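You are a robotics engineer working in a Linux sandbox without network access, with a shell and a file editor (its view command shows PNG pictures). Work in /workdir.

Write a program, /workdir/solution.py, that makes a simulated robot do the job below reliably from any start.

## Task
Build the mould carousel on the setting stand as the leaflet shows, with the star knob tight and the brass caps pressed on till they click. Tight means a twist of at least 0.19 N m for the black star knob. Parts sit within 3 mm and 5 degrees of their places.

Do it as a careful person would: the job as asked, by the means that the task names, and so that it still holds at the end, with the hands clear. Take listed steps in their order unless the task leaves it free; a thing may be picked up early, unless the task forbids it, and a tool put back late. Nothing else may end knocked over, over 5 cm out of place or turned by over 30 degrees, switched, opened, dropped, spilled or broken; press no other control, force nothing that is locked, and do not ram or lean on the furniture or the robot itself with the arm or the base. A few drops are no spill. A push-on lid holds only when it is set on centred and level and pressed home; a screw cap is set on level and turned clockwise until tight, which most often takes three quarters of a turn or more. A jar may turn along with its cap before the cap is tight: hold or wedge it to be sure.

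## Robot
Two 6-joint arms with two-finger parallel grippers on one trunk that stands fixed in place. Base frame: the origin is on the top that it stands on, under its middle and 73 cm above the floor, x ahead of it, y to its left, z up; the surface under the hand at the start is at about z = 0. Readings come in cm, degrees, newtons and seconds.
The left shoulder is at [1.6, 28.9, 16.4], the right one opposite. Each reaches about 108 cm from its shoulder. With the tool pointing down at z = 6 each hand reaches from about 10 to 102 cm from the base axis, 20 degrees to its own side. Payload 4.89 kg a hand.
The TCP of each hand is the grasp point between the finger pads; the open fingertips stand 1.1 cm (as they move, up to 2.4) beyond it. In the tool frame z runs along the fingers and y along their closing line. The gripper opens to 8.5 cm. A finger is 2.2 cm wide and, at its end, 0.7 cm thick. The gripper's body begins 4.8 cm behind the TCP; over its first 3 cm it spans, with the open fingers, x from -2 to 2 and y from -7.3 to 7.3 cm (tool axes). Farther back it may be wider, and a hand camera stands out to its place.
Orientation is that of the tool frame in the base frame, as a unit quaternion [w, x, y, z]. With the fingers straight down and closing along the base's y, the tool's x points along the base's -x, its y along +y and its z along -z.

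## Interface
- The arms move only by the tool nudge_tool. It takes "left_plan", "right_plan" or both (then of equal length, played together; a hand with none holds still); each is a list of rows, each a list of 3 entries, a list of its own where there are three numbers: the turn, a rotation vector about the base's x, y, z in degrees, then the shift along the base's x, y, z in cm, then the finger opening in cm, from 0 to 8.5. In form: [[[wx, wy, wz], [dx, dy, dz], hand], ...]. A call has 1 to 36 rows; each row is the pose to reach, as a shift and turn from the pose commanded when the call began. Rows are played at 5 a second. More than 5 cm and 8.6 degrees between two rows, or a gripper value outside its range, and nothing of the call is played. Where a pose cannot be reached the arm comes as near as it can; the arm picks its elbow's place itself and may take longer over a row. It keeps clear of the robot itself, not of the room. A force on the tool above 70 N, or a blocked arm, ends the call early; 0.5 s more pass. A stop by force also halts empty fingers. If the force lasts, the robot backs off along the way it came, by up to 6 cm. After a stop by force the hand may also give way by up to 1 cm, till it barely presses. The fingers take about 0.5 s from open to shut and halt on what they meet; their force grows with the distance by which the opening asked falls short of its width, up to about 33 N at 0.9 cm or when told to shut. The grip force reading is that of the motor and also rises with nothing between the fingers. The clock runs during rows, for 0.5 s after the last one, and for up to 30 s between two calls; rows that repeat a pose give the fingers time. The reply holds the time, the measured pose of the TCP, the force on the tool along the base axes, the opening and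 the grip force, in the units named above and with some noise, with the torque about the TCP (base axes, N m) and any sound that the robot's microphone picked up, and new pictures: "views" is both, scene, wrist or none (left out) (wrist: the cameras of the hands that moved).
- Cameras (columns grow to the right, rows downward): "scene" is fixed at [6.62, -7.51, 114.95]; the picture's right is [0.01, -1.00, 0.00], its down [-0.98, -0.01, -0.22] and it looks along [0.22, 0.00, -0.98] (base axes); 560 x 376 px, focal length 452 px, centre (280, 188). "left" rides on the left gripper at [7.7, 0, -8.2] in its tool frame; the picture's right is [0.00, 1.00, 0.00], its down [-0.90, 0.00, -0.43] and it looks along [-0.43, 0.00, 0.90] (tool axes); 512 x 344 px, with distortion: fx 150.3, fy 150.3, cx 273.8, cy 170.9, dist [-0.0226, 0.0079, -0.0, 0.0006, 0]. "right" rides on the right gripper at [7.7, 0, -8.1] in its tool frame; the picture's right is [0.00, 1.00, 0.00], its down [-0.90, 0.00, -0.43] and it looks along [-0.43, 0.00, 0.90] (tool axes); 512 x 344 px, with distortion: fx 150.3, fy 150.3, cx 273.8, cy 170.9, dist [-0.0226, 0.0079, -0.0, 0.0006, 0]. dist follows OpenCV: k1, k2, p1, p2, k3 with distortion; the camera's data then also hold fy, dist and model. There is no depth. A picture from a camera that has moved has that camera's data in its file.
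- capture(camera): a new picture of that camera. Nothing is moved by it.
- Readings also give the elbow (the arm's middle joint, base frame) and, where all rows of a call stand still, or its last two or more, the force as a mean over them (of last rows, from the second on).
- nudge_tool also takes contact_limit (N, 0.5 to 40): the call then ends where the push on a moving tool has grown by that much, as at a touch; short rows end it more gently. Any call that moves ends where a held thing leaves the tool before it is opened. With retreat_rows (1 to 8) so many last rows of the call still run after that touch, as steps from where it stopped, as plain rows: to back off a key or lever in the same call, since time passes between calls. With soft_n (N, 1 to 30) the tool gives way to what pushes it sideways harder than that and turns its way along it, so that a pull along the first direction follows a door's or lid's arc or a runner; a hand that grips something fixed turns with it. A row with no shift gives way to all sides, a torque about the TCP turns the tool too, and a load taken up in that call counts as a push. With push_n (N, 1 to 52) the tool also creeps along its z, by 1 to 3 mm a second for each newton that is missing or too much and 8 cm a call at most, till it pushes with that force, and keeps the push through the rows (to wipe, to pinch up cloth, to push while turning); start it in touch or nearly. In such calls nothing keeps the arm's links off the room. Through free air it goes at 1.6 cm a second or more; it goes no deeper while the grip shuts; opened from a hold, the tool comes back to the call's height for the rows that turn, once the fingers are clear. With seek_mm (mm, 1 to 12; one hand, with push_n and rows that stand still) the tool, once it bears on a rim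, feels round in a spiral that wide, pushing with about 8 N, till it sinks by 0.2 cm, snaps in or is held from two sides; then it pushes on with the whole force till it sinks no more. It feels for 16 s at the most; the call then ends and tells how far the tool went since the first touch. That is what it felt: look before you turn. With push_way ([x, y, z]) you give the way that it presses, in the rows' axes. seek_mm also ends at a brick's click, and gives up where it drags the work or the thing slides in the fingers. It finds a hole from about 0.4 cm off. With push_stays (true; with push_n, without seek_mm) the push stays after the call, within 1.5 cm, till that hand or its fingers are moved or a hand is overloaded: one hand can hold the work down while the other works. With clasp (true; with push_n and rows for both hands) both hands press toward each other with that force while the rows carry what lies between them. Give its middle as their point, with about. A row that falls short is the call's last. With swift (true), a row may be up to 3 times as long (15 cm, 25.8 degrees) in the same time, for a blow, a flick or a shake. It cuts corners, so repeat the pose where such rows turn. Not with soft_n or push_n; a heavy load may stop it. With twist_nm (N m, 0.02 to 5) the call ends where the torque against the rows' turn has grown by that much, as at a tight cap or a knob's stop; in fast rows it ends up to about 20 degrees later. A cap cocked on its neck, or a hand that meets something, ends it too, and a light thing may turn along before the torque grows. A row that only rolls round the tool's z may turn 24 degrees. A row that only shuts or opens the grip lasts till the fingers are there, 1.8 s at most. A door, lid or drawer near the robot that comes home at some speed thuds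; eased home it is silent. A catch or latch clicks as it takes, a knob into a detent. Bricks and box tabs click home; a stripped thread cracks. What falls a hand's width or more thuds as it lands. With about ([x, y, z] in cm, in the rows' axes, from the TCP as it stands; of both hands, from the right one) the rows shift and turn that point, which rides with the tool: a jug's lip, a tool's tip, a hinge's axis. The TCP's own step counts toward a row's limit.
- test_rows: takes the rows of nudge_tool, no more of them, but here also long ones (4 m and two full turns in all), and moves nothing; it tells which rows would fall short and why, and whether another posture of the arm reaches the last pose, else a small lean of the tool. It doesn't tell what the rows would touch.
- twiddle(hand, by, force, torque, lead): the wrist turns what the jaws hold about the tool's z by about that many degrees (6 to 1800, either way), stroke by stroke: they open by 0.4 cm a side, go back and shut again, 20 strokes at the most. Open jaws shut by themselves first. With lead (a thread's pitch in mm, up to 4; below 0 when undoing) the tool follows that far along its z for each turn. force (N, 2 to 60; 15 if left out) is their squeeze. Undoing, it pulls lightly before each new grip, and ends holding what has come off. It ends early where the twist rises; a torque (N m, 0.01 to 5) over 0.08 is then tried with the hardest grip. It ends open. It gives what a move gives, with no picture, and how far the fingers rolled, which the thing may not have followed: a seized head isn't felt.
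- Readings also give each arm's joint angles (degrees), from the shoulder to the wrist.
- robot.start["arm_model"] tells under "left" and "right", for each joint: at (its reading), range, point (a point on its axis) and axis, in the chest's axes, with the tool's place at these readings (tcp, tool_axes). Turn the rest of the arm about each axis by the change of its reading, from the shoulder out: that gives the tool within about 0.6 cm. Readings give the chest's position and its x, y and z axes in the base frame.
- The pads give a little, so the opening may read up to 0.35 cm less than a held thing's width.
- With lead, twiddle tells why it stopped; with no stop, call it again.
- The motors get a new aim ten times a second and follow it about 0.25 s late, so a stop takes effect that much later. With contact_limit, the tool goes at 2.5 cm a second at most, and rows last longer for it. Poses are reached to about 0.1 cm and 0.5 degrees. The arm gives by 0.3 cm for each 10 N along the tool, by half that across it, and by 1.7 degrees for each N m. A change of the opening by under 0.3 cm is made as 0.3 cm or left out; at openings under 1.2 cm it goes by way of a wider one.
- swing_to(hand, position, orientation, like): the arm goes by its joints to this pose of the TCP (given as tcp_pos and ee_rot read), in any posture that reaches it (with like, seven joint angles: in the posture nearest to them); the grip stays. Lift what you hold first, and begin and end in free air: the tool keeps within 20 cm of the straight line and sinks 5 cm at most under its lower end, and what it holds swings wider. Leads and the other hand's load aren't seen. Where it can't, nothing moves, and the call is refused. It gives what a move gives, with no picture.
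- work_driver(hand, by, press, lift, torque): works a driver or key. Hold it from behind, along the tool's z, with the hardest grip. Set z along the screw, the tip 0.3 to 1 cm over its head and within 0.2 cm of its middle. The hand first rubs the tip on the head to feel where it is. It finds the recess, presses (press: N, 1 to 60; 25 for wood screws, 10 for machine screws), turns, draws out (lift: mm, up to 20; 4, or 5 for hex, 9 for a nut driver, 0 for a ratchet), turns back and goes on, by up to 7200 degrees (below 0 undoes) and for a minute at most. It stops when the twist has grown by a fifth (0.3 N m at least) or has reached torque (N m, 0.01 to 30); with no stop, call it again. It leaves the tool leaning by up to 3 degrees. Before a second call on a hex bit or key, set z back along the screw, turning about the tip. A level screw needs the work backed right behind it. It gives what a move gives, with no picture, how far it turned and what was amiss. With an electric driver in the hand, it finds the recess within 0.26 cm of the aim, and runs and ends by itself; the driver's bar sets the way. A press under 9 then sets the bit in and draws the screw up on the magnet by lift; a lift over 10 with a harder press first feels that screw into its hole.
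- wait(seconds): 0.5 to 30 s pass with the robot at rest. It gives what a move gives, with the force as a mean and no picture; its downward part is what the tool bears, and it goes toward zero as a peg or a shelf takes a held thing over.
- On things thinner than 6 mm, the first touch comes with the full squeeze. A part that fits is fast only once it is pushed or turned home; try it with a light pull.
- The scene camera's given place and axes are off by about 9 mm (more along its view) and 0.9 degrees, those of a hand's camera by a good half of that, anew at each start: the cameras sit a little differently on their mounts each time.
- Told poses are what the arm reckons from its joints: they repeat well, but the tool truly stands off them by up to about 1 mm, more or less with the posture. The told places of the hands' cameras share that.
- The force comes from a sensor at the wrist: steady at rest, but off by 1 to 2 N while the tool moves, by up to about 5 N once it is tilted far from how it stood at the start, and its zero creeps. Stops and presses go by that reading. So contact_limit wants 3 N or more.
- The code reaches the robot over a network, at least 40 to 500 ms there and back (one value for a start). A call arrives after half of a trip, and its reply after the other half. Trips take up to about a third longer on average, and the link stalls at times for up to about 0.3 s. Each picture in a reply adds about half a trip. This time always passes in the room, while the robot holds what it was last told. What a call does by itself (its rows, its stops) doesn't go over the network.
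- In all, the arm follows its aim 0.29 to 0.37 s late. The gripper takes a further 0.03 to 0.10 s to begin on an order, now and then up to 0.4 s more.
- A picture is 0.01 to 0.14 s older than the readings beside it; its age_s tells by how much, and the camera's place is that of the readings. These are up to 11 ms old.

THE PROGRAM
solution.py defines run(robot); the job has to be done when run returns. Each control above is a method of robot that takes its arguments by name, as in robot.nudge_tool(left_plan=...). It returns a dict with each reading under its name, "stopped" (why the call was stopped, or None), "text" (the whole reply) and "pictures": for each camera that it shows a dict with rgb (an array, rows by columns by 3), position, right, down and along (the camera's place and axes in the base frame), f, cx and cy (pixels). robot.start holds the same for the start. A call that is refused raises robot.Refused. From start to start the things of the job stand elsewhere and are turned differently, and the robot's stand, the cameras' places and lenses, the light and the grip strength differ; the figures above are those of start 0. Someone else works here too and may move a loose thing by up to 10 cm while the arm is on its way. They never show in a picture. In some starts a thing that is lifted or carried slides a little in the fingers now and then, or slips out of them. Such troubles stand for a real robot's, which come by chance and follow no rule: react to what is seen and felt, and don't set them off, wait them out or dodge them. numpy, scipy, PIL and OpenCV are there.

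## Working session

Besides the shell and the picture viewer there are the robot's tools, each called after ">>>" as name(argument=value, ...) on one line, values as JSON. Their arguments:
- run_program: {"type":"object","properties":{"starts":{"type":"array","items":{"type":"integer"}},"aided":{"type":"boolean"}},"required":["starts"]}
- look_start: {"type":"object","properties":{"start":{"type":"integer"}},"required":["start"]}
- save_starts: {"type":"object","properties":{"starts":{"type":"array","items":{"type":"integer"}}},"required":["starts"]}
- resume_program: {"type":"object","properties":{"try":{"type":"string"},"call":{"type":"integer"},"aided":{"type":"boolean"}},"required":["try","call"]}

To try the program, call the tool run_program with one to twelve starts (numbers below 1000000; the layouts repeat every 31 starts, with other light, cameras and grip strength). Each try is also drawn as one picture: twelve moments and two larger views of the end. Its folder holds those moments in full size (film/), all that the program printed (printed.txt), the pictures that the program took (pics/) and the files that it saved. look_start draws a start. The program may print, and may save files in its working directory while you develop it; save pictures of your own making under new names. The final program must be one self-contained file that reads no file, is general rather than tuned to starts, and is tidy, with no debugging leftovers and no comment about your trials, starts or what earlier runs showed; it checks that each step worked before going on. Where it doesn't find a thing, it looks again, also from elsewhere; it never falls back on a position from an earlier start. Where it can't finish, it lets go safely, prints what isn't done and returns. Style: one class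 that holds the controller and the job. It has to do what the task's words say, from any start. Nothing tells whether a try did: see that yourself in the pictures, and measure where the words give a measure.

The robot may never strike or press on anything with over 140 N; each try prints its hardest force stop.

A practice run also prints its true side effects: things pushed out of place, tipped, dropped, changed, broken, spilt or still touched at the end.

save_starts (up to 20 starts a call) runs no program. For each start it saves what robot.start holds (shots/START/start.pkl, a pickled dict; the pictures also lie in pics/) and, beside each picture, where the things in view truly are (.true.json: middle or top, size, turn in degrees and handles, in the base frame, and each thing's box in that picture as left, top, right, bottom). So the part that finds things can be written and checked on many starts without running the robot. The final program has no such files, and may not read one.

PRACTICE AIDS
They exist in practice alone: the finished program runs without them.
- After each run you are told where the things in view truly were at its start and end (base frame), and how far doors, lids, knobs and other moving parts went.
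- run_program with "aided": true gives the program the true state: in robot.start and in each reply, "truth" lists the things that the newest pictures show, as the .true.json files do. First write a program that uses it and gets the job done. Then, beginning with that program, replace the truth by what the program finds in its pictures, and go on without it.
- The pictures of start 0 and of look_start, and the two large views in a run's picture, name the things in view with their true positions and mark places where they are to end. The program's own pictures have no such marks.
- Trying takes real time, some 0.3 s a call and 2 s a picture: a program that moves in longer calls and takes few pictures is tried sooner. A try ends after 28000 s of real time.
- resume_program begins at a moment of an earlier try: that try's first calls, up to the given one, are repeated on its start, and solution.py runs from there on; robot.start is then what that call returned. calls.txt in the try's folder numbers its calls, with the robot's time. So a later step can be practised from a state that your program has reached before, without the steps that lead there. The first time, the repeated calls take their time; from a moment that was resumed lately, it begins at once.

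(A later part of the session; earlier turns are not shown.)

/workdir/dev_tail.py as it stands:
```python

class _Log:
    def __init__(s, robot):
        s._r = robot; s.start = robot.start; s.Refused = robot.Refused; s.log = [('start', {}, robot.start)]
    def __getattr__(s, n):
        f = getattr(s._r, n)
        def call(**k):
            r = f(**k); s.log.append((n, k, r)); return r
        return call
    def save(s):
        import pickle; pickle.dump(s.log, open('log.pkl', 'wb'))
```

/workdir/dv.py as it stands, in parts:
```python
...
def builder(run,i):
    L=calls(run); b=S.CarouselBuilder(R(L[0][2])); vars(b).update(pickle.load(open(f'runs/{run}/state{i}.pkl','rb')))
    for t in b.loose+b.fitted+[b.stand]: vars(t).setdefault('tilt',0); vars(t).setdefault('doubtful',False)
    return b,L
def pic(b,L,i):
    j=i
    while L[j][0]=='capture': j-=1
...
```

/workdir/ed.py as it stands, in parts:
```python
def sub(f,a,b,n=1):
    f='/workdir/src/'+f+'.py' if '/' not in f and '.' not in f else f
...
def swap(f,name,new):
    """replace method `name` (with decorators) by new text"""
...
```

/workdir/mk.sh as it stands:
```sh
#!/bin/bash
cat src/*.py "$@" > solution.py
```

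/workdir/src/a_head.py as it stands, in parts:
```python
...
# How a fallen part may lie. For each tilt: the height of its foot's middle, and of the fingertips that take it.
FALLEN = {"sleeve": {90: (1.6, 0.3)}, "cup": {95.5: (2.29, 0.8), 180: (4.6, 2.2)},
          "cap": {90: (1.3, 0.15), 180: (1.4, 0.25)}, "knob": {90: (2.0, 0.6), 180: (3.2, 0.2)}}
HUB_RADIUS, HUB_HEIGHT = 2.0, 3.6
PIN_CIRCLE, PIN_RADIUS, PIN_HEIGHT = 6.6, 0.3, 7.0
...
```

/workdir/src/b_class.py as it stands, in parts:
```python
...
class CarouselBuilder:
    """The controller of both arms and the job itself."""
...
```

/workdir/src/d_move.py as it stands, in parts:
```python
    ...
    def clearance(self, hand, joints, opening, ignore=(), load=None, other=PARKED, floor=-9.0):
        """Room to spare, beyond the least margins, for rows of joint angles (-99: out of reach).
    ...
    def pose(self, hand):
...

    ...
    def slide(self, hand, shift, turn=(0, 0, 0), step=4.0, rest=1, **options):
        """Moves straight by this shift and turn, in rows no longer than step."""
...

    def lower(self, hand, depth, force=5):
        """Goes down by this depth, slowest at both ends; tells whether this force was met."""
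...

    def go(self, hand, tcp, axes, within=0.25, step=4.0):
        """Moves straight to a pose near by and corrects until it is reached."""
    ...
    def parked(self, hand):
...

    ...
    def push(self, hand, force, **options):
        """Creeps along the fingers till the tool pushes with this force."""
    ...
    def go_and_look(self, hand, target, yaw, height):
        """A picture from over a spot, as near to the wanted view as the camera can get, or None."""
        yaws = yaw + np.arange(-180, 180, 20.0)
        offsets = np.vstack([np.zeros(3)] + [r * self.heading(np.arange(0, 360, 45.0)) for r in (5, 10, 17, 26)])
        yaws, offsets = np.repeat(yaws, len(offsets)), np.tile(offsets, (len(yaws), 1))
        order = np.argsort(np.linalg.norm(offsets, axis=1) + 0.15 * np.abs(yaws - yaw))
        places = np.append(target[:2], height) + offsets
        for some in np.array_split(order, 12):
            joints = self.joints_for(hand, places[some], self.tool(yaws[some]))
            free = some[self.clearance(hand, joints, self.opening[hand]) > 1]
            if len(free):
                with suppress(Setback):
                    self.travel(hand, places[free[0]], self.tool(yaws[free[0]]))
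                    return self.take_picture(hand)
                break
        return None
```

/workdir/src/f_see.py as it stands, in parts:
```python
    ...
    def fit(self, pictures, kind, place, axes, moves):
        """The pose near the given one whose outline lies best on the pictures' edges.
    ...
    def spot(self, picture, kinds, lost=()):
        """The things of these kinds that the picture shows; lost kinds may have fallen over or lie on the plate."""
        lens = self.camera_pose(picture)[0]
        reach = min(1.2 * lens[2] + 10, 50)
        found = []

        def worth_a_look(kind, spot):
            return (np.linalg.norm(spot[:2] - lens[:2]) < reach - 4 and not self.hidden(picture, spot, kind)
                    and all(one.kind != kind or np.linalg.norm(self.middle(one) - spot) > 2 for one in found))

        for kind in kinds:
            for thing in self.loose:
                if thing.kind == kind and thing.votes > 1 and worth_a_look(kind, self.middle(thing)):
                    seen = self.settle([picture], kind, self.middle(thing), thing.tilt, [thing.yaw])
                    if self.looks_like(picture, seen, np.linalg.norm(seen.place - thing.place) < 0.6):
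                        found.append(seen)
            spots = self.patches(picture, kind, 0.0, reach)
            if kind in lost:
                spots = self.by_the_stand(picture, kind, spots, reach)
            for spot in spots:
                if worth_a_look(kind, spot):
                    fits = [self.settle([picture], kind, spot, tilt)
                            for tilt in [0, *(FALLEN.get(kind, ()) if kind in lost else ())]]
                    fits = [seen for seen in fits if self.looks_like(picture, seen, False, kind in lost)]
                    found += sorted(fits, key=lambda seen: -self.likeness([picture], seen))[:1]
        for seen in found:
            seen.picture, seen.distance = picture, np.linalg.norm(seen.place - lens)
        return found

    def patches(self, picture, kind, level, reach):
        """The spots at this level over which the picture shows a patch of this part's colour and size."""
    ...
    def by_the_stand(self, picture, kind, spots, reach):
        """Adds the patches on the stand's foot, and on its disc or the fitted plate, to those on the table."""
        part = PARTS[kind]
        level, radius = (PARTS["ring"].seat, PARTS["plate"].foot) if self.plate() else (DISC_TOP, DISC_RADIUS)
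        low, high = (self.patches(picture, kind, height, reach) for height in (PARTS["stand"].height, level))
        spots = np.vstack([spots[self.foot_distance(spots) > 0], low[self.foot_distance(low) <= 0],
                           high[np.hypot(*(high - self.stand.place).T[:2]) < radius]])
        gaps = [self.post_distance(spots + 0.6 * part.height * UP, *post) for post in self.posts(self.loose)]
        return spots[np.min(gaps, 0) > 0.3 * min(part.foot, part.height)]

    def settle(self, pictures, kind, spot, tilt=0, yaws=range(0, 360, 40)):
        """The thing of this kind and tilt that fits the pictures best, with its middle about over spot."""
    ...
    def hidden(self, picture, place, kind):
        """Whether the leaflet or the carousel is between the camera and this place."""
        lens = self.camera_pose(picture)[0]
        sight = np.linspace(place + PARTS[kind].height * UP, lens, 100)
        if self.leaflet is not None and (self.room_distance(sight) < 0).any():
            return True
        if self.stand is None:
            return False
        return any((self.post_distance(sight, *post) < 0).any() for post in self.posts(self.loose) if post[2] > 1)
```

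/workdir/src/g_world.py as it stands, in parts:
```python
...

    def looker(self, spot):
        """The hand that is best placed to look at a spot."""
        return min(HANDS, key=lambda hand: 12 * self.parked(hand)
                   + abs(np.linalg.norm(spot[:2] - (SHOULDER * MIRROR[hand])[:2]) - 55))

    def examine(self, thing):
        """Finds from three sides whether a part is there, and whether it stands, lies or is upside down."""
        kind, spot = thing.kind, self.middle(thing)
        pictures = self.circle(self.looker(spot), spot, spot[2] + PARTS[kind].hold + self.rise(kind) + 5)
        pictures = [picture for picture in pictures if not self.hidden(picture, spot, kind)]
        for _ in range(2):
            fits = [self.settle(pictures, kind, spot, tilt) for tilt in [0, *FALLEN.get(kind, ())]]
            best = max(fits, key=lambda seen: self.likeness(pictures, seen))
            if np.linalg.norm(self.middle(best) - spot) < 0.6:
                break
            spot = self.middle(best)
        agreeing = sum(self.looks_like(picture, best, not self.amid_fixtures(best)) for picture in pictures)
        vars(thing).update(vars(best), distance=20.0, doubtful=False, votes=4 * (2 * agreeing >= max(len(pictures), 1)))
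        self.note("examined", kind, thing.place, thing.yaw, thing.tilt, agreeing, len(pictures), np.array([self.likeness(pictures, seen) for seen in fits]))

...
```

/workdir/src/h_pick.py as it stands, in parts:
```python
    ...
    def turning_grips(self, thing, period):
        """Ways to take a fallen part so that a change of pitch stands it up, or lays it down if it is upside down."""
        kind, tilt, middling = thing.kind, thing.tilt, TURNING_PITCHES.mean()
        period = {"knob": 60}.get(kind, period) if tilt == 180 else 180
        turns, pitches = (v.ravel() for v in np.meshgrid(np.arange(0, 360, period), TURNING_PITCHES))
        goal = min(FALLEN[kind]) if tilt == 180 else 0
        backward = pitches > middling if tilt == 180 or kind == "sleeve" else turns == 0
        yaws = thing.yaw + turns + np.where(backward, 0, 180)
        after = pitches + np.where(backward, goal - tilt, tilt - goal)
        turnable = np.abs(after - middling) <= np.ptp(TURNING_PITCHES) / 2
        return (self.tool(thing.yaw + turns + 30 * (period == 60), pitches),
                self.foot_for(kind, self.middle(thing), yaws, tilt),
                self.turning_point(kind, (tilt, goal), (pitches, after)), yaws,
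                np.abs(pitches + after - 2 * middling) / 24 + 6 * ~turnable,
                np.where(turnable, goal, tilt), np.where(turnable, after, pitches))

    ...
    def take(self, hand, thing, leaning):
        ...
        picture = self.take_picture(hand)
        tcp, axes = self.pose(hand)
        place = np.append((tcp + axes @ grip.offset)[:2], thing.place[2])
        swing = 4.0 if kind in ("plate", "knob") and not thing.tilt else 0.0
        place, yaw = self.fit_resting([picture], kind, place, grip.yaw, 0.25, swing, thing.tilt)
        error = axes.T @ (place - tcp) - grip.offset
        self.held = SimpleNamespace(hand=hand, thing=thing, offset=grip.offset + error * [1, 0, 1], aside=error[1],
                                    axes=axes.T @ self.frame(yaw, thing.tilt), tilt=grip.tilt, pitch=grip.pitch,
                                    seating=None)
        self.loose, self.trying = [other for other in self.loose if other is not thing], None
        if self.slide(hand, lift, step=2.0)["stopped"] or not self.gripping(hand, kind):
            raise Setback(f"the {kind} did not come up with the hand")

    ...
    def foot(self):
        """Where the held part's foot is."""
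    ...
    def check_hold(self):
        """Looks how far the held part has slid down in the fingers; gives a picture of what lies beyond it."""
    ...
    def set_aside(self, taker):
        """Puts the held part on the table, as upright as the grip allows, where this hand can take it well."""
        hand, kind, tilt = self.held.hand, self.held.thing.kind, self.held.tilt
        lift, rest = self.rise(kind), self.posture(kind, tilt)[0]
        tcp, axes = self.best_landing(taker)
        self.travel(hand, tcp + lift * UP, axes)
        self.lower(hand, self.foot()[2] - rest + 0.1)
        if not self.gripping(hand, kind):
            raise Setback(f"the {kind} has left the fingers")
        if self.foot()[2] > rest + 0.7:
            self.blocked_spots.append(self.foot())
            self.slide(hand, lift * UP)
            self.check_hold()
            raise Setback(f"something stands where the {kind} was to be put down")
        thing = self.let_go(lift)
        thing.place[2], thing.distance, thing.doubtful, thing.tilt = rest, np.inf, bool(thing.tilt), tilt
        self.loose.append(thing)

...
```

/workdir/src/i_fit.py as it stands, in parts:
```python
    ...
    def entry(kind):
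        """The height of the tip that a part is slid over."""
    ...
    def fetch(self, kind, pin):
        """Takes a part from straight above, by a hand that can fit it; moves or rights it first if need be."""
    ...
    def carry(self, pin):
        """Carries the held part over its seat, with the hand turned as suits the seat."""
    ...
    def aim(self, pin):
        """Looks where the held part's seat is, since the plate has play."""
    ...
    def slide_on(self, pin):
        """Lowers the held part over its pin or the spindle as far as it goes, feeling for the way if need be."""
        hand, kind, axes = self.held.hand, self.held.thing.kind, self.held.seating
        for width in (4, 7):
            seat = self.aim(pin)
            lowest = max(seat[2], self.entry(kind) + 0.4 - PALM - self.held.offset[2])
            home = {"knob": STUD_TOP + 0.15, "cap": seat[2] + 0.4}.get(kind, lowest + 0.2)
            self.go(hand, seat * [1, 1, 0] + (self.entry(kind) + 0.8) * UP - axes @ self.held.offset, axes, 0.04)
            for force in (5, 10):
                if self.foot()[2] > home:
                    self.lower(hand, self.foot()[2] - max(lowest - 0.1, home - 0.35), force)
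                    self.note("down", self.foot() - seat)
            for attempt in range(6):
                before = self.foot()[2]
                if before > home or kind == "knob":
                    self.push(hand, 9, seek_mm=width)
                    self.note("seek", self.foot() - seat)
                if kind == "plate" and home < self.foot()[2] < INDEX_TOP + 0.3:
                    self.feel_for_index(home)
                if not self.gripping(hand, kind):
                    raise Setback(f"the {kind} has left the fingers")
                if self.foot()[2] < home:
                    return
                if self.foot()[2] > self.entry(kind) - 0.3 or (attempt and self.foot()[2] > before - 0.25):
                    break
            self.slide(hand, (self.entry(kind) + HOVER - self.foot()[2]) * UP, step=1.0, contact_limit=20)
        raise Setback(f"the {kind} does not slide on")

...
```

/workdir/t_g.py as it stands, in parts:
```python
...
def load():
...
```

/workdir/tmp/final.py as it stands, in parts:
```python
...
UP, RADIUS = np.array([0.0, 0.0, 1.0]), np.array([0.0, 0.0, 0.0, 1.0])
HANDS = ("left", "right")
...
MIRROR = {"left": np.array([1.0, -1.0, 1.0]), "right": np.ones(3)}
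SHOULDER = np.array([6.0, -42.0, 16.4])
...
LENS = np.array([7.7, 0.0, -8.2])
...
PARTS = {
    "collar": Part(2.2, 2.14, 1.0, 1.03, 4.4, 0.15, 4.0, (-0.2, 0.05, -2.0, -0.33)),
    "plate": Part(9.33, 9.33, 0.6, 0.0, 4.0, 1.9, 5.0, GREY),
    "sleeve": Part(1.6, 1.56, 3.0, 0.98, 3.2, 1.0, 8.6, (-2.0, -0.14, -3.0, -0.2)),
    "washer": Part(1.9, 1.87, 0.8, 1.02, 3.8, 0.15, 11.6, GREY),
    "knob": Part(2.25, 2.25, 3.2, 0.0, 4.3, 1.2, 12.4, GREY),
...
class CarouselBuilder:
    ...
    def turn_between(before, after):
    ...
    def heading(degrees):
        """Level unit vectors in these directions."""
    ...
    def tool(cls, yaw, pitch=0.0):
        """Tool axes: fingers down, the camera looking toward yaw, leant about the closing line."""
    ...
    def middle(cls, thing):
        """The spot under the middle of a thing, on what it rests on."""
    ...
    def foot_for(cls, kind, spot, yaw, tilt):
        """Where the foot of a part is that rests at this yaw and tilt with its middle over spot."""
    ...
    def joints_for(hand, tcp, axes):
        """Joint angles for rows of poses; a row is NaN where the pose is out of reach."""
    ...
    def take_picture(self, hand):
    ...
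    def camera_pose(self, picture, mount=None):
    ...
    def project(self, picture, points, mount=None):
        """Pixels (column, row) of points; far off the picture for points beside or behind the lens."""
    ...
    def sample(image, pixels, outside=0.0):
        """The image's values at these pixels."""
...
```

```bash
cd /workdir && cat > tmp/v4.py <<'E'
import sys; sys.path.insert(0,'/workdir')
import pickle,glob,numpy as np,collections
np.set_printoptions(precision=2,suppress=True,linewidth=220)
tot=collections.Counter(); out=collections.defaultdict(list)
for run in sorted(glob.glob('runs/02[3-9]*')+glob.glob('runs/03*')):
    try: L=pickle.load(open(run+'/log.pkl','rb'))
    except Exception: continue
    kind=None; cur=None
    for n,k,r in L:
        if n=='note' and k[0]=='slip': kind=k[1]; cur=[]; out[kind].append((run[5:],cur))
        elif n=='note' and k[0] in('down','seek') and cur is not None: cur.append((k[0],k[1]))
        elif n=='note' and k[0] in('seen','SETBACK'): cur=None
for kind,v in out.items():
    if kind=='knob': continue
    v=[x for x in v if x[1]]
    odd=[x for x in v if len(x[1])>1]
    print(kind,len(v),'with more than one move',len(odd))
    if kind in('ring','washer','collar'):
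        for run,c in odd: print('  ',run,' '.join(f'{a[0]}{b}' for a,b in c))
E
python3 tmp/v4.py | cut -c1-220
```

```text
collar 72 with more than one move 35
   023_start24 d[-0.04  0.02  6.46] s[-0.07  0.07  1.94]
   023_start25 d[ 0.08 -0.05  7.98] s[ 0.09 -0.12  2.05]
   023_start27 d[0.11 0.03 7.89] s[ 0.07 -0.07  2.06]
   023_start30 d[ 0.09 -0.04  6.34] s[ 0.08 -0.07  1.99]
   023_start54 d[ 0.05 -0.01  7.97] s[-0.    0.04  1.97]
   025_start63 d[0.   0.05 7.96] s[-0.06 -0.01  1.95]
   025_start66 d[-0.05 -0.    8.06] s[-0.12  0.03  1.87]
   025_start69 d[-0.01  0.01  8.08] s[-0.14 -0.08  1.99]
   025_start71 d[ 0.03 -0.06  5.61] s[ 0.04 -0.15  1.98]
   025_start83 d[0.04 0.07 7.89] s[-0.03  0.1   2.11]
   028_start73 d[0.02 0.04 7.89] s[-0.02  0.13  2.02]
   028_start74 d[ 0.04 -0.03  7.98] s[ 0.11 -0.05  1.93]
   028_start75 d[-0.05 -0.02  7.97] s[-0.09 -0.05  1.74]
   028_start76 d[-0.05  0.    7.87] s[-0.1  -0.04  1.98]
   028_start78 d[ 0.05 -0.03  7.93] s[ 0.01 -0.07  2.01]
   028_start81 d[ 0.05 -0.03  8.01] s[ 0.06 -0.18  2.  ]
   028_start82 d[-0.   -0.06  6.64] s[-0.01 -0.04  2.01]
   030_start113 d[0.04 0.05 8.07] s[0.01 0.17 2.01]
   030_start116 d[-0.   -0.1   5.41] s[-0.19 -0.    1.83]
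   030_start86 d[-0.    0.05  5.84] s[-0.03  0.14  1.97]
   030_start87 d[ 0.04 -0.05  7.89] s[ 0.08 -0.13  1.95]
   030_start88 d[ 0.03 -0.01  8.02] s[-0.06  0.09  1.93]
   030_start91 d[-0.01 -0.04  5.69] s[ 0.02 -0.1   1.96]
   032_start102 d[ 0.01 -0.07  7.87] d[ 0.03 -0.05  2.34]
   032_start106 d[ 0.03 -0.06  7.98] d[ 0.05 -0.06  2.25]
   032_start94 d[-0.   -0.08  7.88] d[ 0.02 -0.09  2.36]
   032_start95 d[-0.06  0.06  7.94] d[-0.08  0.06  2.33]
   032_start96 d[ 0.05 -0.08  7.08] d[ 0.05 -0.07  2.37]
   032_start99 d[-0.02  0.07  7.82] d[-0.1   0.08  2.49]
   033_start109 d[ 0.03 -0.02  8.01] d[ 0.02 -0.05  2.3 ]
   033_start110 d[-0.07 -0.02  2.77] d[-0.07 -0.02  2.24]
   033_start111 d[ 0.02 -0.01  8.01] d[ 0.05 -0.1   2.29]
   033_start114 d[-0.01  0.04  7.91] d[-0.05 -0.01  2.22]
   033_start120 d[ 0.01 -0.08  8.03] d[ 0.   -0.12  2.2 ]
   033_start121 d[ 0.03 -0.08  7.93] d[-0.   -0.1   2.31]
plate 71 with more than one move 39
sleeve 72 with more than one move 24
washer 71 with more than one move 12
   023_start25 d[ 0.05 -0.07  0.32] s[ 0.09 -0.16 -0.06]
   023_start27 d[ 0.09 -0.01  0.25] s[ 0.1   0.02 -0.22]
   023_start46 d[-0.03 -0.08  0.54] s[-0.22 -0.11  0.02]
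   023_start54 d[-0.04  0.04  0.38] s[-0.03  0.11  0.02]
   025_start65 d[-0.02 -0.02  0.38] s[-0.11 -0.05  0.03]
   025_start68 d[-0.01  0.05  0.33] s[-0.07  0.14  0.02]
   025_start69 d[-0.04  0.    0.35] s[-0.06 -0.06  0.03]
   030_start107 d[ 0.01 -0.04  0.39] s[-0.01 -0.14  0.05]
   032_start106 d[ 0.   -0.05  0.44] d[-0.01 -0.1   0.29] s[-0.07 -0.12 -0.05]
   032_start94 d[ 0.03 -0.04  0.35] d[ 0.02 -0.06 -0.  ]
   033_start119 d[0.04 0.04 0.34] d[0.06 0.08 0.  ]
   033_start121 d[ 0.09 -0.03  0.39] d[ 0.1  -0.05  0.1 ]
ring 357 with more than one move 105
   023_start24 d[0.04 0.02 6.04] s[-0.25  0.27 -0.06]
   023_start24 d[-0.01 -0.01  6.27] s[ 0.03  0.3  -0.02]
   023_start26 d[0.02 0.05 6.37] s[-0.07 -0.33 -0.02]
   023_start26 d[-0.04  0.06  6.25] s[-0.04  0.17 -0.05]
   023_start26 d[-0.   -0.04  6.63] s[-0.09  0.05  0.26] s[-0.   -0.02  0.21]
   023_start26 d[-0.08 -0.01  6.51] s[-0.13  0.02  0.19]
   023_start26 d[-0.01 -0.05  6.28] s[-0.12 -0.01 -0.1 ]
   023_start27 d[ 0.11 -0.04  6.34] s[ 0.01 -0.23  5.57] s[ 0.19 -0.38  1.19]
   023_start27 d[-0.    0.03  6.02] s[-0.27  0.39  4.76] s[-0.25  0.39  1.95]
   023_start28 d[0.06 0.02 1.43] s[ 0.33 -0.09 -0.2 ]
   023_start28 d[-0.01  0.04  6.21] s[ 0.04  0.25 -0.07]
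   023_start28 d[-0.02  0.08  6.13] s[-0.01  0.13 -0.03]
   023_start29 d[-0.    0.04  6.13] s[-0.13 -0.   -0.09]
   023_start30 d[-0.02  0.09  6.14] s[-0.02  0.06 -0.05]
   023_start30 d[ 0.04 -0.09  6.4 ] s[-0.07  0.17 -0.07]
   023_start30 d[-0.05  0.05  6.12] s[ 0.    0.17 -0.15]
   023_start46 d[-0.08 -0.02  6.14] s[-0.13 -0.06 -0.21]
   023_start47 d[ 0.03 -0.04  6.35] s[-0.06 -0.16 -0.04]
   025_start63 d[-0.1  -0.02  3.48] s[-0.08 -0.   -0.26]
   025_start63 d[-0.08 -0.02  6.13] s[-0.01 -0.16 -0.02]
   025_start64 d[-0.05  0.04  6.1 ] s[-0.21 -0.02 -0.22]
   025_start64 d[-0.02 -0.02  6.13] s[-0.17 -0.07 -0.05]
   025_start64 d[ 0.04 -0.07  6.22] s[ 0.13 -0.07 -0.09]
   025_start65 d[0.02 0.06 5.5 ] s[ 0.12  0.1  -0.03]
   025_start65 d[0.03 0.07 6.23] s[0.12 0.3  0.01]
   025_start65 d[0.12 0.03 6.4 ] s[-0.17  0.07  0.03]
   025_start67 d[-0.03 -0.03  6.14] s[-0.13 -0.06 -0.04]
   025_start67 d[-0.07  0.02  6.17] s[-0.36  0.34 -0.09]
   025_start70 d[-0.03  0.01  5.06] s[-0.17 -0.09  0.  ]
   025_start71 d[-0.01  0.01  6.41] s[-0.13 -0.    0.01]
   025_start71 d[-0.02 -0.04  6.25] s[-0.06  0.03 -0.03]
   025_start71 d[-0.    0.01  5.63] s[-0.04  0.15 -0.04]
   025_start83 d[-0.02 -0.01  3.48] s[-0.17 -0.1  -0.06]
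   025_start83 d[-0.06  0.05  4.1 ] s[-0.23 -0.18 -0.21]
   025_start84 d[ 0.03 -0.09  6.26] s[ 0.1   0.12 -0.08]
   025_start85 d[-0.06 -0.    6.22] s[-0.12 -0.1   0.29] s[-0.17 -0.17 -0.2 ]
   028_start72 d[0.05 0.07 6.29] s[ 0.   -0.27 -0.16]
   028_start74 d[0.04 0.02 6.29] s[ 0.27  0.04 -0.18]
   028_start74 d[-0.01 -0.04  6.16] s[ 0.03 -0.23 -0.09]
   028_start74 d[-0.01  0.05  6.19] s[ 0.01  0.29 -0.01]
   028_start74 d[-0.06  0.    6.15] s[ 0.06 -0.21 -0.08]
   028_start75 d[ 0.02 -0.09  6.38] s[ 0.    0.16 -0.08]
   028_start75 d[0.   0.01 6.39] s[-0.15  0.01 -0.01]
   028_start75 d[-0.05  0.01  6.15] s[-0.35  0.32  0.01]
   028_start77 d[-0.02  0.01  6.19] s[-0.2  -0.28 -0.05]
   028_start78 d[ 0.01 -0.03  6.38] s[-0.07  0.12 -0.09]
   028_start78 d[-0.07  0.03  6.17] s[ 0.06  0.09 -0.08]
   028_start80 d[-0.    0.03  6.15] s[-0.28 -0.06 -0.16]
   028_start80 d[ 0.   -0.03  6.09] s[-0.14 -0.03 -0.08]
   028_start80 d[ 0.05 -0.11  6.16] s[-0.06 -0.19 -0.1 ]
   028_start81 d[-0.01 -0.06  6.31] s[ 0.04 -0.06 -0.05]
   028_start81 d[0.12 0.   6.39] s[-0.09 -0.18 -0.1 ]
   028_start82 d[-0.05  0.04  6.09] s[-0.12 -0.46 -0.1 ]
   028_start82 d[0.01 0.04 6.18] s[ 0.06  0.03 -0.04]
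   028_start82 d[-0.03 -0.01  6.37] s[-0.12  0.02  0.  ]
   028_start98 d[-0.04  0.04  6.35] s[-0.1   0.08 -0.04]
   030_start103 d[ 0.   -0.02  6.14] s[-0.04  0.07 -0.05]
   030_start107 d[ 0.06 -0.09  6.39] s[ 0.03 -0.03  5.65] s[-0.02 -0.06  5.6 ]
   030_start107 d[0.07 0.03 5.7 ] s[0.11 0.07 5.6 ] s[0.03 0.07 5.5 ]
   030_start107 d[0.   0.01 6.2 ] s[ 0.43  0.55 -0.06]
   030_start113 d[-0.02  0.04  6.28] s[0.06 0.12 0.73] s[-0.19  0.28 -0.09]
   030_start113 d[0.03 0.08 6.1 ] s[ 0.    0.21 -0.03]
   030_start113 d[0.01 0.03 6.26] s[0.03 0.07 0.24] s[-0.11  0.19 -0.01]
   030_start116 d[-0.03 -0.01  6.32] s[-0.17 -0.04 -0.03]
   030_start90 d[-0.03 -0.05  6.18] s[-0.02  0.12 -0.07]
   030_start91 d[0.03 0.03 6.13] s[-0.21 -0.09 -0.11]
   030_start91 d[-0.02  0.04  6.18] s[-0.09 -0.17 -0.07]
   030_start92 d[-0.02 -0.01  6.18] s[-0.27  0.04 -0.14]
   030_start92 d[-0.04  0.01  6.27] s[-0.06 -0.22 -0.15]
   030_start93 d[ 0.05 -0.04  6.16] s[ 0.01 -0.04  0.33] s[ 0.09 -0.34 -0.19]
   032_start100 d[-0.03  0.01  6.29] d[-0.1  -0.12  0.04]
   032_start101 d[-0.08  0.01  6.14] d[-0.1  -0.02 -0.03]
   032_start101 d[0.   0.   6.32] d[-0.07  0.07 -0.01]
   032_start102 d[0.05 0.03 6.2 ] d[-0.02  0.03  0.03]
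   032_start105 d[-0.02 -0.02  6.39] d[ 0.   -0.01  6.1 ] s[-0.63  0.19  5.66] s[-0.62  0.36  0.66] s[-0.4   0.21 -0.15]
   032_start105 d[-0.03 -0.03  6.29] d[-0.09 -0.09  0.06]
   032_start106 d[ 0.05 -0.01  6.38] d[ 0.06 -0.11  5.41] s[ 0.15 -0.03  0.24] s[-0.17 -0.1  -0.21]
   032_start106 d[-0.01 -0.    6.33] d[-0.08 -0.05 -0.02]
   032_start106 d[-0.03  0.04  6.32] d[-0.02 -0.02  5.45] s[-0.01 -0.06  4.81] s[-0.03 -0.07  3.59] s[-0.02 -0.06  2.69] s[-0.02 -0.05  1.53] s[-0.05 -0.06  0.  ]
   032_start94 d[-0.12  0.    6.01] d[-0.13  0.    0.01]
   032_start94 d[-0.02  0.05  6.35] d[-0.13  0.09  0.08]
   032_start95 d[-0.07  0.02  6.11] d[-0.01  0.08 -0.  ]
   032_start95 d[0.11 0.07 6.43] d[0.11 0.11 6.36] s[-0.13 -0.17 -0.03]
   032_start95 d[0.01 0.04 6.13] d[0.05 0.03 0.02]
   032_start96 d[-0.02  0.02  6.13] d[-0.03  0.03 -0.  ]
   032_start96 d[-0.04 -0.07  6.1 ] d[ 0.01 -0.04  0.01]
   032_start97 d[-0.05  0.02  6.25] d[-0.06  0.03  0.  ]
   032_start97 d[-0.   -0.03  6.3 ] d[-0.06  0.07  0.01]
   033_start108 d[-0.04 -0.01  6.39] d[0.   0.03 6.33] s[-0.48  0.18 -0.18]
   033_start108 d[0.01 0.14 6.25] d[-0.07  0.14 -0.01]
   033_start109 d[0.02 0.03 6.3 ] d[-0.    0.07  6.17] s[-0.02  0.11 -0.07]
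   033_start110 d[-0.01  0.02  6.26] d[-0.06  0.    0.  ]
   033_start111 d[ 0.07 -0.06  6.38] d[ 0.13 -0.07  5.69] s[ 1.07 -0.01  1.55] s[0.91 0.03 1.39]
   033_start111 d[0.16 0.05 5.38] d[0.13 0.   4.67] s[0.97 0.32 1.35] s[0.36 0.46 1.37]
   033_start111 d[0.03 0.03 6.4 ] d[ 0.03 -0.    6.29] s[-0.22 -0.07 -0.12]
   033_start112 d[ 0.02 -0.06  6.17] d[-0.01 -0.11  0.  ]
   033_start115 d[-0.04 -0.06  4.03] d[-0.03 -0.07  0.02]
   033_start118 d[-0.05 -0.02  5.65] d[-0.03 -0.03  0.08]
   033_start119 d[0.03 0.04 6.25] d[-0.02  0.08  0.  ]
   033_start120 d[-0.05  0.02  6.16] d[-0.07  0.04  0.  ]
   033_start120 d[-0.1   0.03  6.  ] d[-0.07  0.03  0.06]
   033_start121 d[0.   0.   6.09] d[-0.04  0.   -0.04]
   033_start121 d[-0.11 -0.01  3.16] d[-0.08 -0.04 -0.03]
   033_start135 d[0.03 0.05 6.34] d[-0.05  0.09 -0.04]
   033_start135 d[-0.06  0.01  6.18] d[ 0.   -0.07  0.05]
cup 343 with more than one move 49
cap 324 with more than one move 31
```

```bash
cd /workdir && cat > x2.py <<'E'

    def note(self, *a):
        self.robot.log.append(('note', a, {}))

class Dev(CarouselBuilder):
    def pivot(self):
        hand = self.held.hand
        p = self.take_picture(hand); axes = self.pose(hand)[1]
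        y = axes[:, 1]
        pl, ax = self.fit([p], 'ring', self.foot(), axes @ self.held.axes, [[0, 0, 0.5, 0, 0, 0], [*(0.3*axes[:, 0]), 0, 0, 0], [0, 0, 0, *(25 * y)]])
        return round(float(self.turn_between(axes @ self.held.axes, ax) @ y), 1), (pl - self.foot()).round(2)
    def build(self):
        import pickle
        vars(self).update(pickle.load(open('/workdir/runs/033_start111/state8.pkl', 'rb')))
        self.fetch('ring', 3); self.carry(3)
        hand, axes = self.held.hand, self.held.seating
        print('pivot', self.pivot(), 'tool x', axes[:, 0].round(2))
        seat = self.aim(3) + [-0.2, -0.03, 0]
        for force, off in ((3, (0.35, 0)), (3, (-0.35, 0)), (3, (0, 0.35)), (4, (0.35, 0.1)), (4, (-0.35, 0.1)), (4, (0.45, 0)), (5, (0.4, 0)), (5, (-0.4, 0))):
            self.go(hand, (seat + [*off, 0]) * [1, 1, 0] + 12.4 * UP - axes @ self.held.offset, axes, 0.07)
            t = self.readings['time']; a = (self.foot() - seat).round(2)
            r = self.push(hand, force, seek_mm=5)
            print(force, a, (self.foot() - seat).round(2), round(r['time'] - t), r[hand + '_ft_force'], [l for l in r['text'].split('\n') if 'touch' in l or 'sank' in l or 'hardest' in l])
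            self.slide(hand, (14.5 - self.foot()[2]) * UP, step=1.0, contact_limit=20)
            print('   pivot', self.pivot())
def run(robot):
    import traceback
    robot = _Log(robot)
    try: Dev(robot).build()
    except Exception: print(traceback.format_exc()[-600:])
    finally: robot.save()
E
./mk.sh x2.py dev_tail.py
```

```text
(no output)
```

>>> resume_program(try="033_start111", call=305)

```text
start 111: the program ran to its end; ended at 828 s after 49 calls; force stops 0; side effects: cr ring1 is still touched; picture: runs/034_start111/film.png
truly, at the start (base frame, cm): bronze thrust collar middle [47.6, -2.4, 0.5], turned -116.0 degrees; carousel plate middle [32.5, 4.1, 3.5], turned -92.0 degrees; red spacer sleeve middle [47.2, -9.5, 1.5], turned 25.0 degrees; clamp washer middle [45.8, 16.0, 0.4], turned -93.0 degrees; blue seat ring middle [24.1, -26.7, 0.5], turned -74.0 degrees; nylon cup mould middle [39.5, -10.8, 2.3], turned -112.0 degrees; blue seat ring middle [27.8, -66.7, 0.5], turned 127.0 degrees; nylon cup mould middle [29.3, -46.8, 2.3], turned -51.0 degrees; blue seat ring middle [48.6, -30.0, 0.5], turned -8.0 degrees; blue seat ring middle [20.2, -48.7, 0.5], turned -160.0 degrees; nylon cup mould middle [46.8, -53.9, 2.3], turned -130.0 degrees; blue seat ring middle [65.0, -58.5, 0.5], turned 173.0 degrees; nylon cup mould middle [41.2, -65.0, 2.3], turned -6.0 degrees; brass mould cap middle [20.1, -16.5, 0.7], turned -12.0 degrees; brass mould cap middle [47.4, -45.5, 0.7], turned 51.0 degrees; brass mould cap middle [61.0, 4.8, 0.7], turned 88.0 degrees
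truly, at the end (base frame, cm): bronze thrust collar middle [35.7, -21.0, 4.5], turned -125.0 degrees; carousel plate middle [35.7, -21.0, 8.5], turned -93.0 degrees; red spacer sleeve middle [35.7, -21.0, 10.1], turned 35.0 degrees; clamp washer middle [35.7, -21.0, 12.0], turned -124.0 degrees; blue seat ring middle [42.3, -21.3, 6.1], turned -48.0 degrees; nylon cup mould middle [17.0, -7.8, 2.3], turned -42.0 degrees; blue seat ring middle [30.2, -24.6, 15.0], turned -156.0 degrees; nylon cup mould middle [29.3, -46.8, 2.3], turned -51.0 degrees; blue seat ring middle [30.5, -16.9, 6.1], turned -114.0 degrees; nylon cup mould middle [11.3, -54.1, 2.3], turned -51.0 degrees; blue seat ring middle [20.2, -48.7, 0.5], turned -160.0 degrees; nylon cup mould middle [46.8, -53.9, 2.3], turned -130.0 degrees; blue seat ring middle [38.0, -14.8, 6.1], turned -130.0 degrees; nylon cup mould middle [41.2, -65.0, 2.3], turned -6.0 degrees; brass mould cap middle [20.1, -16.5, 0.7], turned -12.0 degrees; brass mould cap middle [47.4, -45.5, 0.7], turned 51.0 degrees
pivot (-14.1, array([ 0.38,  0.05, -0.15])) tool x [-0.99 -0.13  0.  ]
3 [0.27 0.   6.74] [ 0.02 -0.06  1.93] 12 [0.0, -0.1, 0.5] ['the right tool went since the first touch: [-0.27, -0.05, -4.47]']
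   pivot (-15.8, array([ 0.45,  0.06, -0.15]))
3 [-0.39 -0.02  6.81] [-0.12  0.03  1.95] 11 [0.3, -0.2, 0.6] ['the right tool went since the first touch: [0.26, 0.04, -4.45]']
   pivot (-15.8, array([ 0.38,  0.05, -0.07]))
3 [0.02 0.3  6.8 ] [-0.09  0.04  1.57] 13 [-0.1, -0.6, 1.0] ['the right tool went since the first touch: [-0.18, -0.28, -4.8]']
   pivot (-13.2, array([ 0.4 ,  0.05, -0.14]))
4 [0.34 0.08 6.82] [-0.06 -0.07  5.64] 7 [-1.1, 0.7, 1.8] ['the right tool went since the first touch: [-0.43, -0.15, -0.76]', 'stopped in row 3 (right hand): it sank and bears again, or is held from two sides; the commanded pose is now the measured one']
   pivot (8.5, array([ 0.32,  0.04, -0.28]))
4 [-0.34  0.12  6.79] [-0.16  0.03  5.61] 5 [0.3, -0.6, 1.7] ['the right tool went since the first touch: [0.17, -0.1, -0.86]', 'stopped in row 3 (right hand): it sank and bears again, or is held from two sides; the commanded pose is now the measured one']
   pivot (-8.6, array([ 0.38,  0.05, -0.05]))
4 [0.45 0.01 6.78] [-0.05 -0.08  5.65] 10 [0.0, -0.5, 1.5] ['the right tool went since the first touch: [-0.54, -0.09, -0.62]', 'stopped in row 3 (right hand): it sank and bears again, or is held from two sides; the commanded pose is now the measured one']
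   pivot (11.0, array([0.01, 0.  , 0.13]))
5 [0.37 0.04 6.82] [ 0.01 -0.04  5.63] 6 [0.6, -0.6, 2.3] ['the right tool went since the first touch: [-0.41, -0.1, -0.64]', 'stopped in row 3 (right hand): it sank and bears again, or is held from two sides; the commanded pose is now the measured one']
   pivot (10.8, array([0.  , 0.  , 0.12]))
5 [-0.34  0.03  6.8 ] [-0.15  0.02  5.6 ] 5 [-0.3, -0.8, 1.2] ['the right tool went since the first touch: [0.16, 0.02, -0.87]', 'stopped in row 3 (right hand): it sank and bears again, or is held from two sides; the commanded pose is now the measured one']
   pivot (11.5, array([-0.07, -0.01,  0.19]))
```

```bash
cd /workdir && cat ed.py && cat > tmp/p.py <<'E'
import sys; sys.path.insert(0,'/workdir')
from ed import *
# gentle seek on a tip
sub('i_fit.py','''            for force in (5, 10):
                if self.foot()[2] > home:
                    self.lower(hand, self.foot()[2] - max(lowest - 0.1, home - 0.35), force)
                    self.note("down", self.foot() - seat)
''','''            for force in (5, 10):
                if force > 5 and self.foot()[2] > max(home, self.entry(kind) - 0.25):
                    self.push(hand, 4, seek_mm=width + 1)
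                    self.note("seek", self.foot() - seat, "gently")
                if self.foot()[2] > home:
                    self.lower(hand, self.foot()[2] - max(lowest - 0.1, home - 0.35), force)
                    self.note("down", self.foot() - seat)
''')
# thin parts on edge
sub('a_head.py','''FALLEN = {"sleeve": {90: (1.6, 0.3)}, "cup": {95.5: (2.29, 0.8), 180: (4.6, 2.2)},
          "cap": {90: (1.3, 0.15), 180: (1.4, 0.25)}, "knob": {90: (2.0, 0.6), 180: (3.2, 0.2)}}
''','''# A part that has no tilt of 180 is the same either way up.
FALLEN = {"collar": {90: (2.2, 0.75)}, "sleeve": {90: (1.6, 0.3)}, "washer": {90: (1.9, 0.45)},
          "knob": {90: (2.0, 0.6), 180: (3.2, 0.2)}, "ring": {90: (2.6, 1.15)},
          "cup": {95.5: (2.29, 0.8), 180: (4.6, 2.2)}, "cap": {90: (1.3, 0.15), 180: (1.4, 0.25)}}
''')
sub('h_pick.py','if tilt == 180 or kind == "sleeve" else','if tilt == 180 or 180 not in FALLEN[kind] else')
E
python3 tmp/p.py && ./mk.sh dev1.py dev_tail.py && cat > tmp/v5.py <<'E'
import sys; sys.path.insert(0,'/workdir')
from dv import *
import time
b,L=builder('033_start111',9)
t=NS(kind='ring',place=S.CarouselBuilder.foot_for('ring',np.array([41.2,-1.6,0]),0,90),yaw=0,tilt=90)
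n=0
for i in range(346,700):
    if L[i][0]!='capture': continue
    p=pic(b,L,i); lens=b.camera_pose(p)[0]; d=np.hypot(*(lens-t.place)[:2])
    if d>35 or b.sample(p.clear,b.project(p,t.place))<.5 or b.hidden(p,t.place,'ring'): continue
    t0=time.time(); f=b.spot(p,['ring'],['ring']); 
    pt=b.patches(p,'ring',0.,min(1.2*lens[2]+10,50))
    print(i,lens,'patches',[x[:2].tolist() for x in pt if np.linalg.norm(x-t.place)<9],[(b.middle(x),round(x.yaw),x.tilt) for x in f],round(time.time()-t0,1))
    n+=1
    if n>22: break
E
python3 tmp/v5.py
```

```text
def sub(f,a,b,n=1):
    f='/workdir/src/'+f+'.py' if '/' not in f and '.' not in f else f
    s=open(f).read(); assert s.count(a)>=1,(f,a); assert n==0 or s.count(a)==n,(f,a,s.count(a)); open(f,'w').write(s.replace(a,b))
def swap(f,name,new):
    """replace method `name` (with decorators) by new text"""
    import re
    f='/workdir/src/'+f+'.py'; s=open(f).read()
    m=re.search(r'(    @\w+\n)*    def '+name+r'\(.*?(?=\n\n    (?:@|def |# ---)|\Z)',s,re.S); assert m,name
    end='\n' if m.end()==len(s) else ''
    s=s[:m.start()]+new.strip('\n')+end+s[m.end():] if new else s[:m.start()].rstrip('\n')+end+s[m.end():]
    open(f,'w').write(s)Traceback (most recent call last):
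  File "/workdir/tmp/p.py", line 4, in <module>
    sub('i_fit.py','''            for force in (5, 10):
    ~~~^^^^^^^^^^^^^^^^^^^^^^^^^^^^^^^^^^^^^^^^^^^^^^^^
                    if self.foot()[2] > home:
                    ^^^^^^^^^^^^^^^^^^^^^^^^^
    ...<8 lines>...
                        self.note("down", self.foot() - seat)
                        ^^^^^^^^^^^^^^^^^^^^^^^^^^^^^^^^^^^^^
    ''')
    ^^^^
  File "/workdir/ed.py", line 3, in sub
    s=open(f).read(); assert s.count(a)>=1,(f,a); assert n==0 or s.count(a)==n,(f,a,s.count(a)); open(f,'w').write(s.replace(a,b))
      ~~~~^^^
FileNotFoundError: [Errno 2] No such file or directory: 'i_fit.py'
python3.13: can't open file '/workdir/tmp/v5.py': [Errno 2] No such file or directory
```

```bash
cd /workdir && cp -r src src_v3 && sed -i "s/'i_fit.py'/'i_fit'/; s/'a_head.py'/'a_head'/; s/'h_pick.py'/'h_pick'/" tmp/p.py && python3 tmp/p.py && ./mk.sh dev1.py dev_tail.py; cat > tmp/v5.py <<'E'
import sys; sys.path.insert(0,'/workdir')
from dv import *
import time
b,L=builder('033_start111',9)
t=NS(kind='ring',place=S.CarouselBuilder.foot_for('ring',np.array([41.2,-1.6,0]),0,90),yaw=0,tilt=90)
n=0
for i in range(346,700):
    if L[i][0]!='capture': continue
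    p=pic(b,L,i); lens=b.camera_pose(p)[0]; d=np.hypot(*(lens-t.place)[:2])
    if d>35 or b.sample(p.clear,b.project(p,t.place))<.5 or b.hidden(p,t.place,'ring'): continue
    t0=time.time(); f=b.spot(p,['ring'],['ring']); 
    pt=b.patches(p,'ring',0.,min(1.2*lens[2]+10,50))
    print(i,lens,'patches',[x[:2].tolist() for x in pt if np.linalg.norm(x-t.place)<9],[(b.middle(x),round(x.yaw),x.tilt) for x in f],round(time.time()-t0,1))
    n+=1
    if n>22: break
E
python3 tmp/v5.py
```

```text
346 [34.84 -6.95 14.79] patches [[42.84169034938002, -0.19305901379626533]] [] 0.4
348 [32.97 -0.98 14.79] patches [[43.223101116323384, -1.22941620296465]] [] 0.4
350 [40.35 -9.81 14.78] patches [[41.87271500724238, 0.20623695820047772]] [] 0.4
352 [36.24 -8.19 29.35] patches [[42.0, -0.6541580241248752]] [(array([41.44, -1.34,  0.  ]), -140, 90)] 0.4
354 [49.12 -2.55 29.23] patches [[40.540013105884604, -1.3850360494447642]] [(array([41.42, -1.37,  0.  ]), 39, 90)] 0.7
357 [37.87  5.71 29.26] patches [[41.50587864718337, -2.1480408779020763]] [(array([41.38, -1.39,  0.  ]), -142, 90)] 0.4
359 [42.24  1.75 18.33] patches [[41.24733685079809, -1.9881049627628329]] [(array([41.39, -1.37,  0.  ]), 40, 90)] 0.4
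361 [19.38 -3.9  18.28] patches [[42.75, -0.8404708444877116]] [] 0.2
363 [ 30.37 -21.51  29.32] patches [[42.25, 0.8113679924338726]] [] 0.7
365 [39.07 14.46 29.31] patches [[41.648731128047956, -2.7125719472741636]] [(array([41.12, -1.76,  0.  ]), 51, 90)] 0.7
367 [ 62.49 -18.61  29.36] patches [] [] 0.1
371 [62.34  5.26 29.56] patches [[39.36775443930225, -2.2165343130728488]] [(array([45.58, 26.73,  0.  ]), -66, 90)] 0.7
375 [ 54.98 -11.49  18.3 ] patches [] [] 0.0
380 [ 8.17 -5.81 29.64] patches [[42.75, -1.1376782662084466]] [] 0.5
383 [10.63 14.83 29.37] patches [[43.25, -1.910552604955587], [45.5, -3.410552604955587]] [(array([42.69, -2.79,  0.  ]), -123, 90)] 0.8
434 [ 22.52 -25.76  25.05] patches [[40.75, -10.06193687083453], [42.25, 0.6880631291654709], [44.25, 3.188063129165471]] [(array([41.92, -0.24,  0.  ]), -101, 90)] 1.0
475 [ 55.26 -12.15  18.31] patches [] [] 0.0
477 [30.14 -5.76 29.3 ] patches [[42.5, -0.9115951670315852]] [(array([41.55, -1.39,  0.  ]), -140, 90)] 0.4
483 [ 53.44 -21.3   29.38] patches [] [] 0.1
486 [30.85  4.07 18.31] patches [[43.87525288771832, -2.6461324797271573]] [] 0.4
488 [42.91  1.6  18.32] patches [[41.177916282026366, -1.8812651134753118]] [(array([41.35, -1.4 ,  0.  ]), 40, 90)] 0.4
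490 [24.85  6.51 29.28] patches [[43.25, -2.1312088447511783]] [] 0.7
493 [18.61 16.11 29.34] patches [] [] 1.4
```

```bash
cd /workdir && cat t_lie.py | head -40; cat > tmp/p.py <<'E'
import sys; sys.path.insert(0,'/workdir')
from ed import *
sub('f_see','''                    fits = [self.settle([picture], kind, spot, tilt)
                            for tilt in [0, *(FALLEN.get(kind, ()) if kind in lost else ())]]
''','''                    part = PARTS[kind]
                    parallax = (part.foot - 0.65 * part.height) * (lens - spot) * [1, 1, 0] / (lens - spot)[2]
                    fits = [self.settle([picture], kind, spot + parallax * (0 < tilt < 180), tilt)
                            for tilt in [0, *(FALLEN.get(kind, ()) if kind in lost else ())]]
''')
sub('f_see','''        """Whether the leaflet or the carousel is between the camera and this place."""
        lens = self.camera_pose(picture)[0]
''','''        """Whether the leaflet or the carousel is between the camera and this place."""
        lens = self.camera_pose(picture)[0]
''')
sub('g_world','''        pictures = [picture for picture in pictures if not self.hidden(picture, spot, kind)]
''','''        pictures = [picture for picture in pictures if not self.hidden(picture, spot, kind)
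                    and self.sample(picture.clear, self.project(picture, spot + UP)) > 0.5]
''')
swap('g_world','looker','''
    def looker(self, spot):
        """The hand that is best placed to look at a spot."""
        axes = self.tool(np.arange(0, 360, 45.0))

        def cost(hand):
            over_it = self.joints_for(hand, np.tile([*spot[:2], 18], (len(axes), 1)), axes)
            return (12 * self.parked(hand) + 30 * (self.clearance(hand, over_it, 8.5).max() < 1)
                    + abs(np.linalg.norm(spot[:2] - (SHOULDER * MIRROR[hand])[:2]) - 55))

        return min(HANDS, key=cost)
''')
sub('d_move','''        order = np.argsort(np.linalg.norm(offsets, axis=1) + 0.15 * np.abs(yaws - yaw))
''','''        slope = (LENS[0] - (offsets * self.heading(yaws)).sum(1)) / (height - LENS[2])
        out_of_view = (slope < -0.33) | (slope > 0.55)
        order = np.argsort(np.linalg.norm(offsets, axis=1) + 0.15 * np.abs(yaws - yaw) + 12 * out_of_view)
''')
sub('h_pick','''        if self.foot()[2] > rest + 0.7:
            self.blocked_spots.append(self.foot())
''','''        propped = self.foot()[2] > rest + 0.7
        if propped and not self.held.propped:
            self.held.propped = True
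            self.blocked_spots.append(self.foot())
''')
sub('h_pick','''            self.slide(hand, lift * UP)
            self.check_hold()
            raise''','''            self.slide(hand, lift * UP)
            raise''')
sub('h_pick','''        thing.place[2], thing.distance, thing.doubtful, thing.tilt = rest, np.inf, bool(thing.tilt), tilt
''','''        thing.place[2], thing.distance, thing.doubtful, thing.tilt = rest, np.inf, propped or bool(thing.tilt), tilt
''')
sub('h_pick','''                                    seating=None)''','''                                    seating=None, propped=False)''')
E
python3 tmp/p.py && ./mk.sh dev1.py dev_tail.py && python3 tmp/v5.py
```

```text
# map of fallen parts that can be gripped (G), shoved to a grippable place (s), shoved (.), or not (#)
import sys
from dv import *
b,L=builder(sys.argv[1],int(sys.argv[2])); kind=sys.argv[3]; tilt=float(sys.argv[4]); tilt=tilt if tilt%1 else int(tilt)
b.readings=L[-1][2]; b.failed_poses=[]; b.loose=[t for t in b.loose if t.kind!=kind and len(sys.argv)>5]; others=list(b.loose)
print('wall',b.side_wall,'stand',b.stand.place)
def grip(t): return min(b.best_grip(h,t,True).cost for h in S.HANDS)
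for y in np.arange(b.side_wall+3,b.side_wall+26,5):
    row=[]
    for x in np.arange(12,68,6):
        cell=''
        for yaw in (0,45,90,135):
            spot=np.array([x,y,0.]); t=NS(kind=kind,place=b.foot_for(kind,spot,yaw,tilt),yaw=float(yaw),tilt=tilt,votes=4,doubtful=False); b.loose=others+[t]
            if np.hypot(x-6,y+42)<10 or b.room_distance(spot)<2.5: cell+=' '; continue
            if np.isfinite(grip(t)): cell+='G'; continue
            p=min((b.best_shove(h,t) for h in S.HANDS),key=lambda p:p.cost)
            if np.isinf(p.cost): cell+='#'; continue
            t.place=t.place+p.sweep*(1-1.6/np.linalg.norm(p.sweep)); cell+='s' if np.isfinite(grip(t)) else '.'
        row.append(cell)
    print(f'{y:4.0f}',' '.join(row),flush=True)
346 [34.84 -6.95 14.79] patches [[42.84169034938002, -0.19305901379626533]] [(array([41.46, -1.35,  0.  ]), -140, 90)] 0.4
348 [32.97 -0.98 14.79] patches [[43.223101116323384, -1.22941620296465]] [(array([41.35, -1.38,  0.  ]), 41, 90)] 0.4
350 [40.35 -9.81 14.78] patches [[41.87271500724238, 0.20623695820047772]] [(array([41.42, -1.32,  0.  ]), -141, 90)] 0.4
352 [36.24 -8.19 29.35] patches [[42.0, -0.6541580241248752]] [(array([41.44, -1.33,  0.  ]), -140, 90)] 0.4
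354 [49.12 -2.55 29.23] patches [[40.540013105884604, -1.3850360494447642]] [(array([41.41, -1.37,  0.  ]), 39, 90), (array([45.1 , 25.33,  0.  ]), -84, 90)] 0.6
357 [37.87  5.71 29.26] patches [[41.50587864718337, -2.1480408779020763]] [(array([41.39, -1.41,  0.  ]), -142, 90)] 0.4
359 [42.24  1.75 18.33] patches [[41.24733685079809, -1.9881049627628329]] [(array([41.38, -1.36,  0.  ]), 40, 90)] 0.3
361 [19.38 -3.9  18.28] patches [[42.75, -0.8404708444877116]] [] 0.2
363 [ 30.37 -21.51  29.32] patches [[42.25, 0.8113679924338726]] [(array([41.43, -1.23,  0.  ]), -143, 90)] 0.6
365 [39.07 14.46 29.31] patches [[41.648731128047956, -2.7125719472741636]] [(array([41.37, -1.29,  0.  ]), 40, 90)] 0.7
367 [ 62.49 -18.61  29.36] patches [] [] 0.1
371 [62.34  5.26 29.56] patches [[39.36775443930225, -2.2165343130728488]] [(array([41.37, -1.54,  0.  ]), 41, 90), (array([46.1 , 25.71,  0.  ]), -54, 90)] 0.7
375 [ 54.98 -11.49  18.3 ] patches [] [] 0.0
380 [ 8.17 -5.81 29.64] patches [[42.75, -1.1376782662084466]] [] 0.7
383 [10.63 14.83 29.37] patches [[43.25, -1.910552604955587], [45.5, -3.410552604955587]] [(array([41.39, -1.28,  0.  ]), -140, 90), (array([42.18, -2.47,  0.  ]), -122, 90)] 0.8
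434 [ 22.52 -25.76  25.05] patches [[40.75, -10.06193687083453], [42.25, 0.6880631291654709], [44.25, 3.188063129165471]] [] 0.9
475 [ 55.26 -12.15  18.31] patches [] [] 0.0
477 [30.14 -5.76 29.3 ] patches [[42.5, -0.9115951670315852]] [(array([41.48, -1.34,  0.  ]), -140, 90)] 0.4
483 [ 53.44 -21.3   29.38] patches [] [] 0.1
486 [30.85  4.07 18.31] patches [[43.87525288771832, -2.6461324797271573]] [(array([41.49, -1.36,  0.  ]), -140, 90)] 0.4
488 [42.91  1.6  18.32] patches [[41.177916282026366, -1.8812651134753118]] [(array([41.35, -1.41,  0.  ]), 40, 90)] 0.4
490 [24.85  6.51 29.28] patches [[43.25, -2.1312088447511783]] [(array([41.43, -1.27,  0.  ]), -140, 90)] 0.6
493 [18.61 16.11 29.34] patches [] [] 1.3
```

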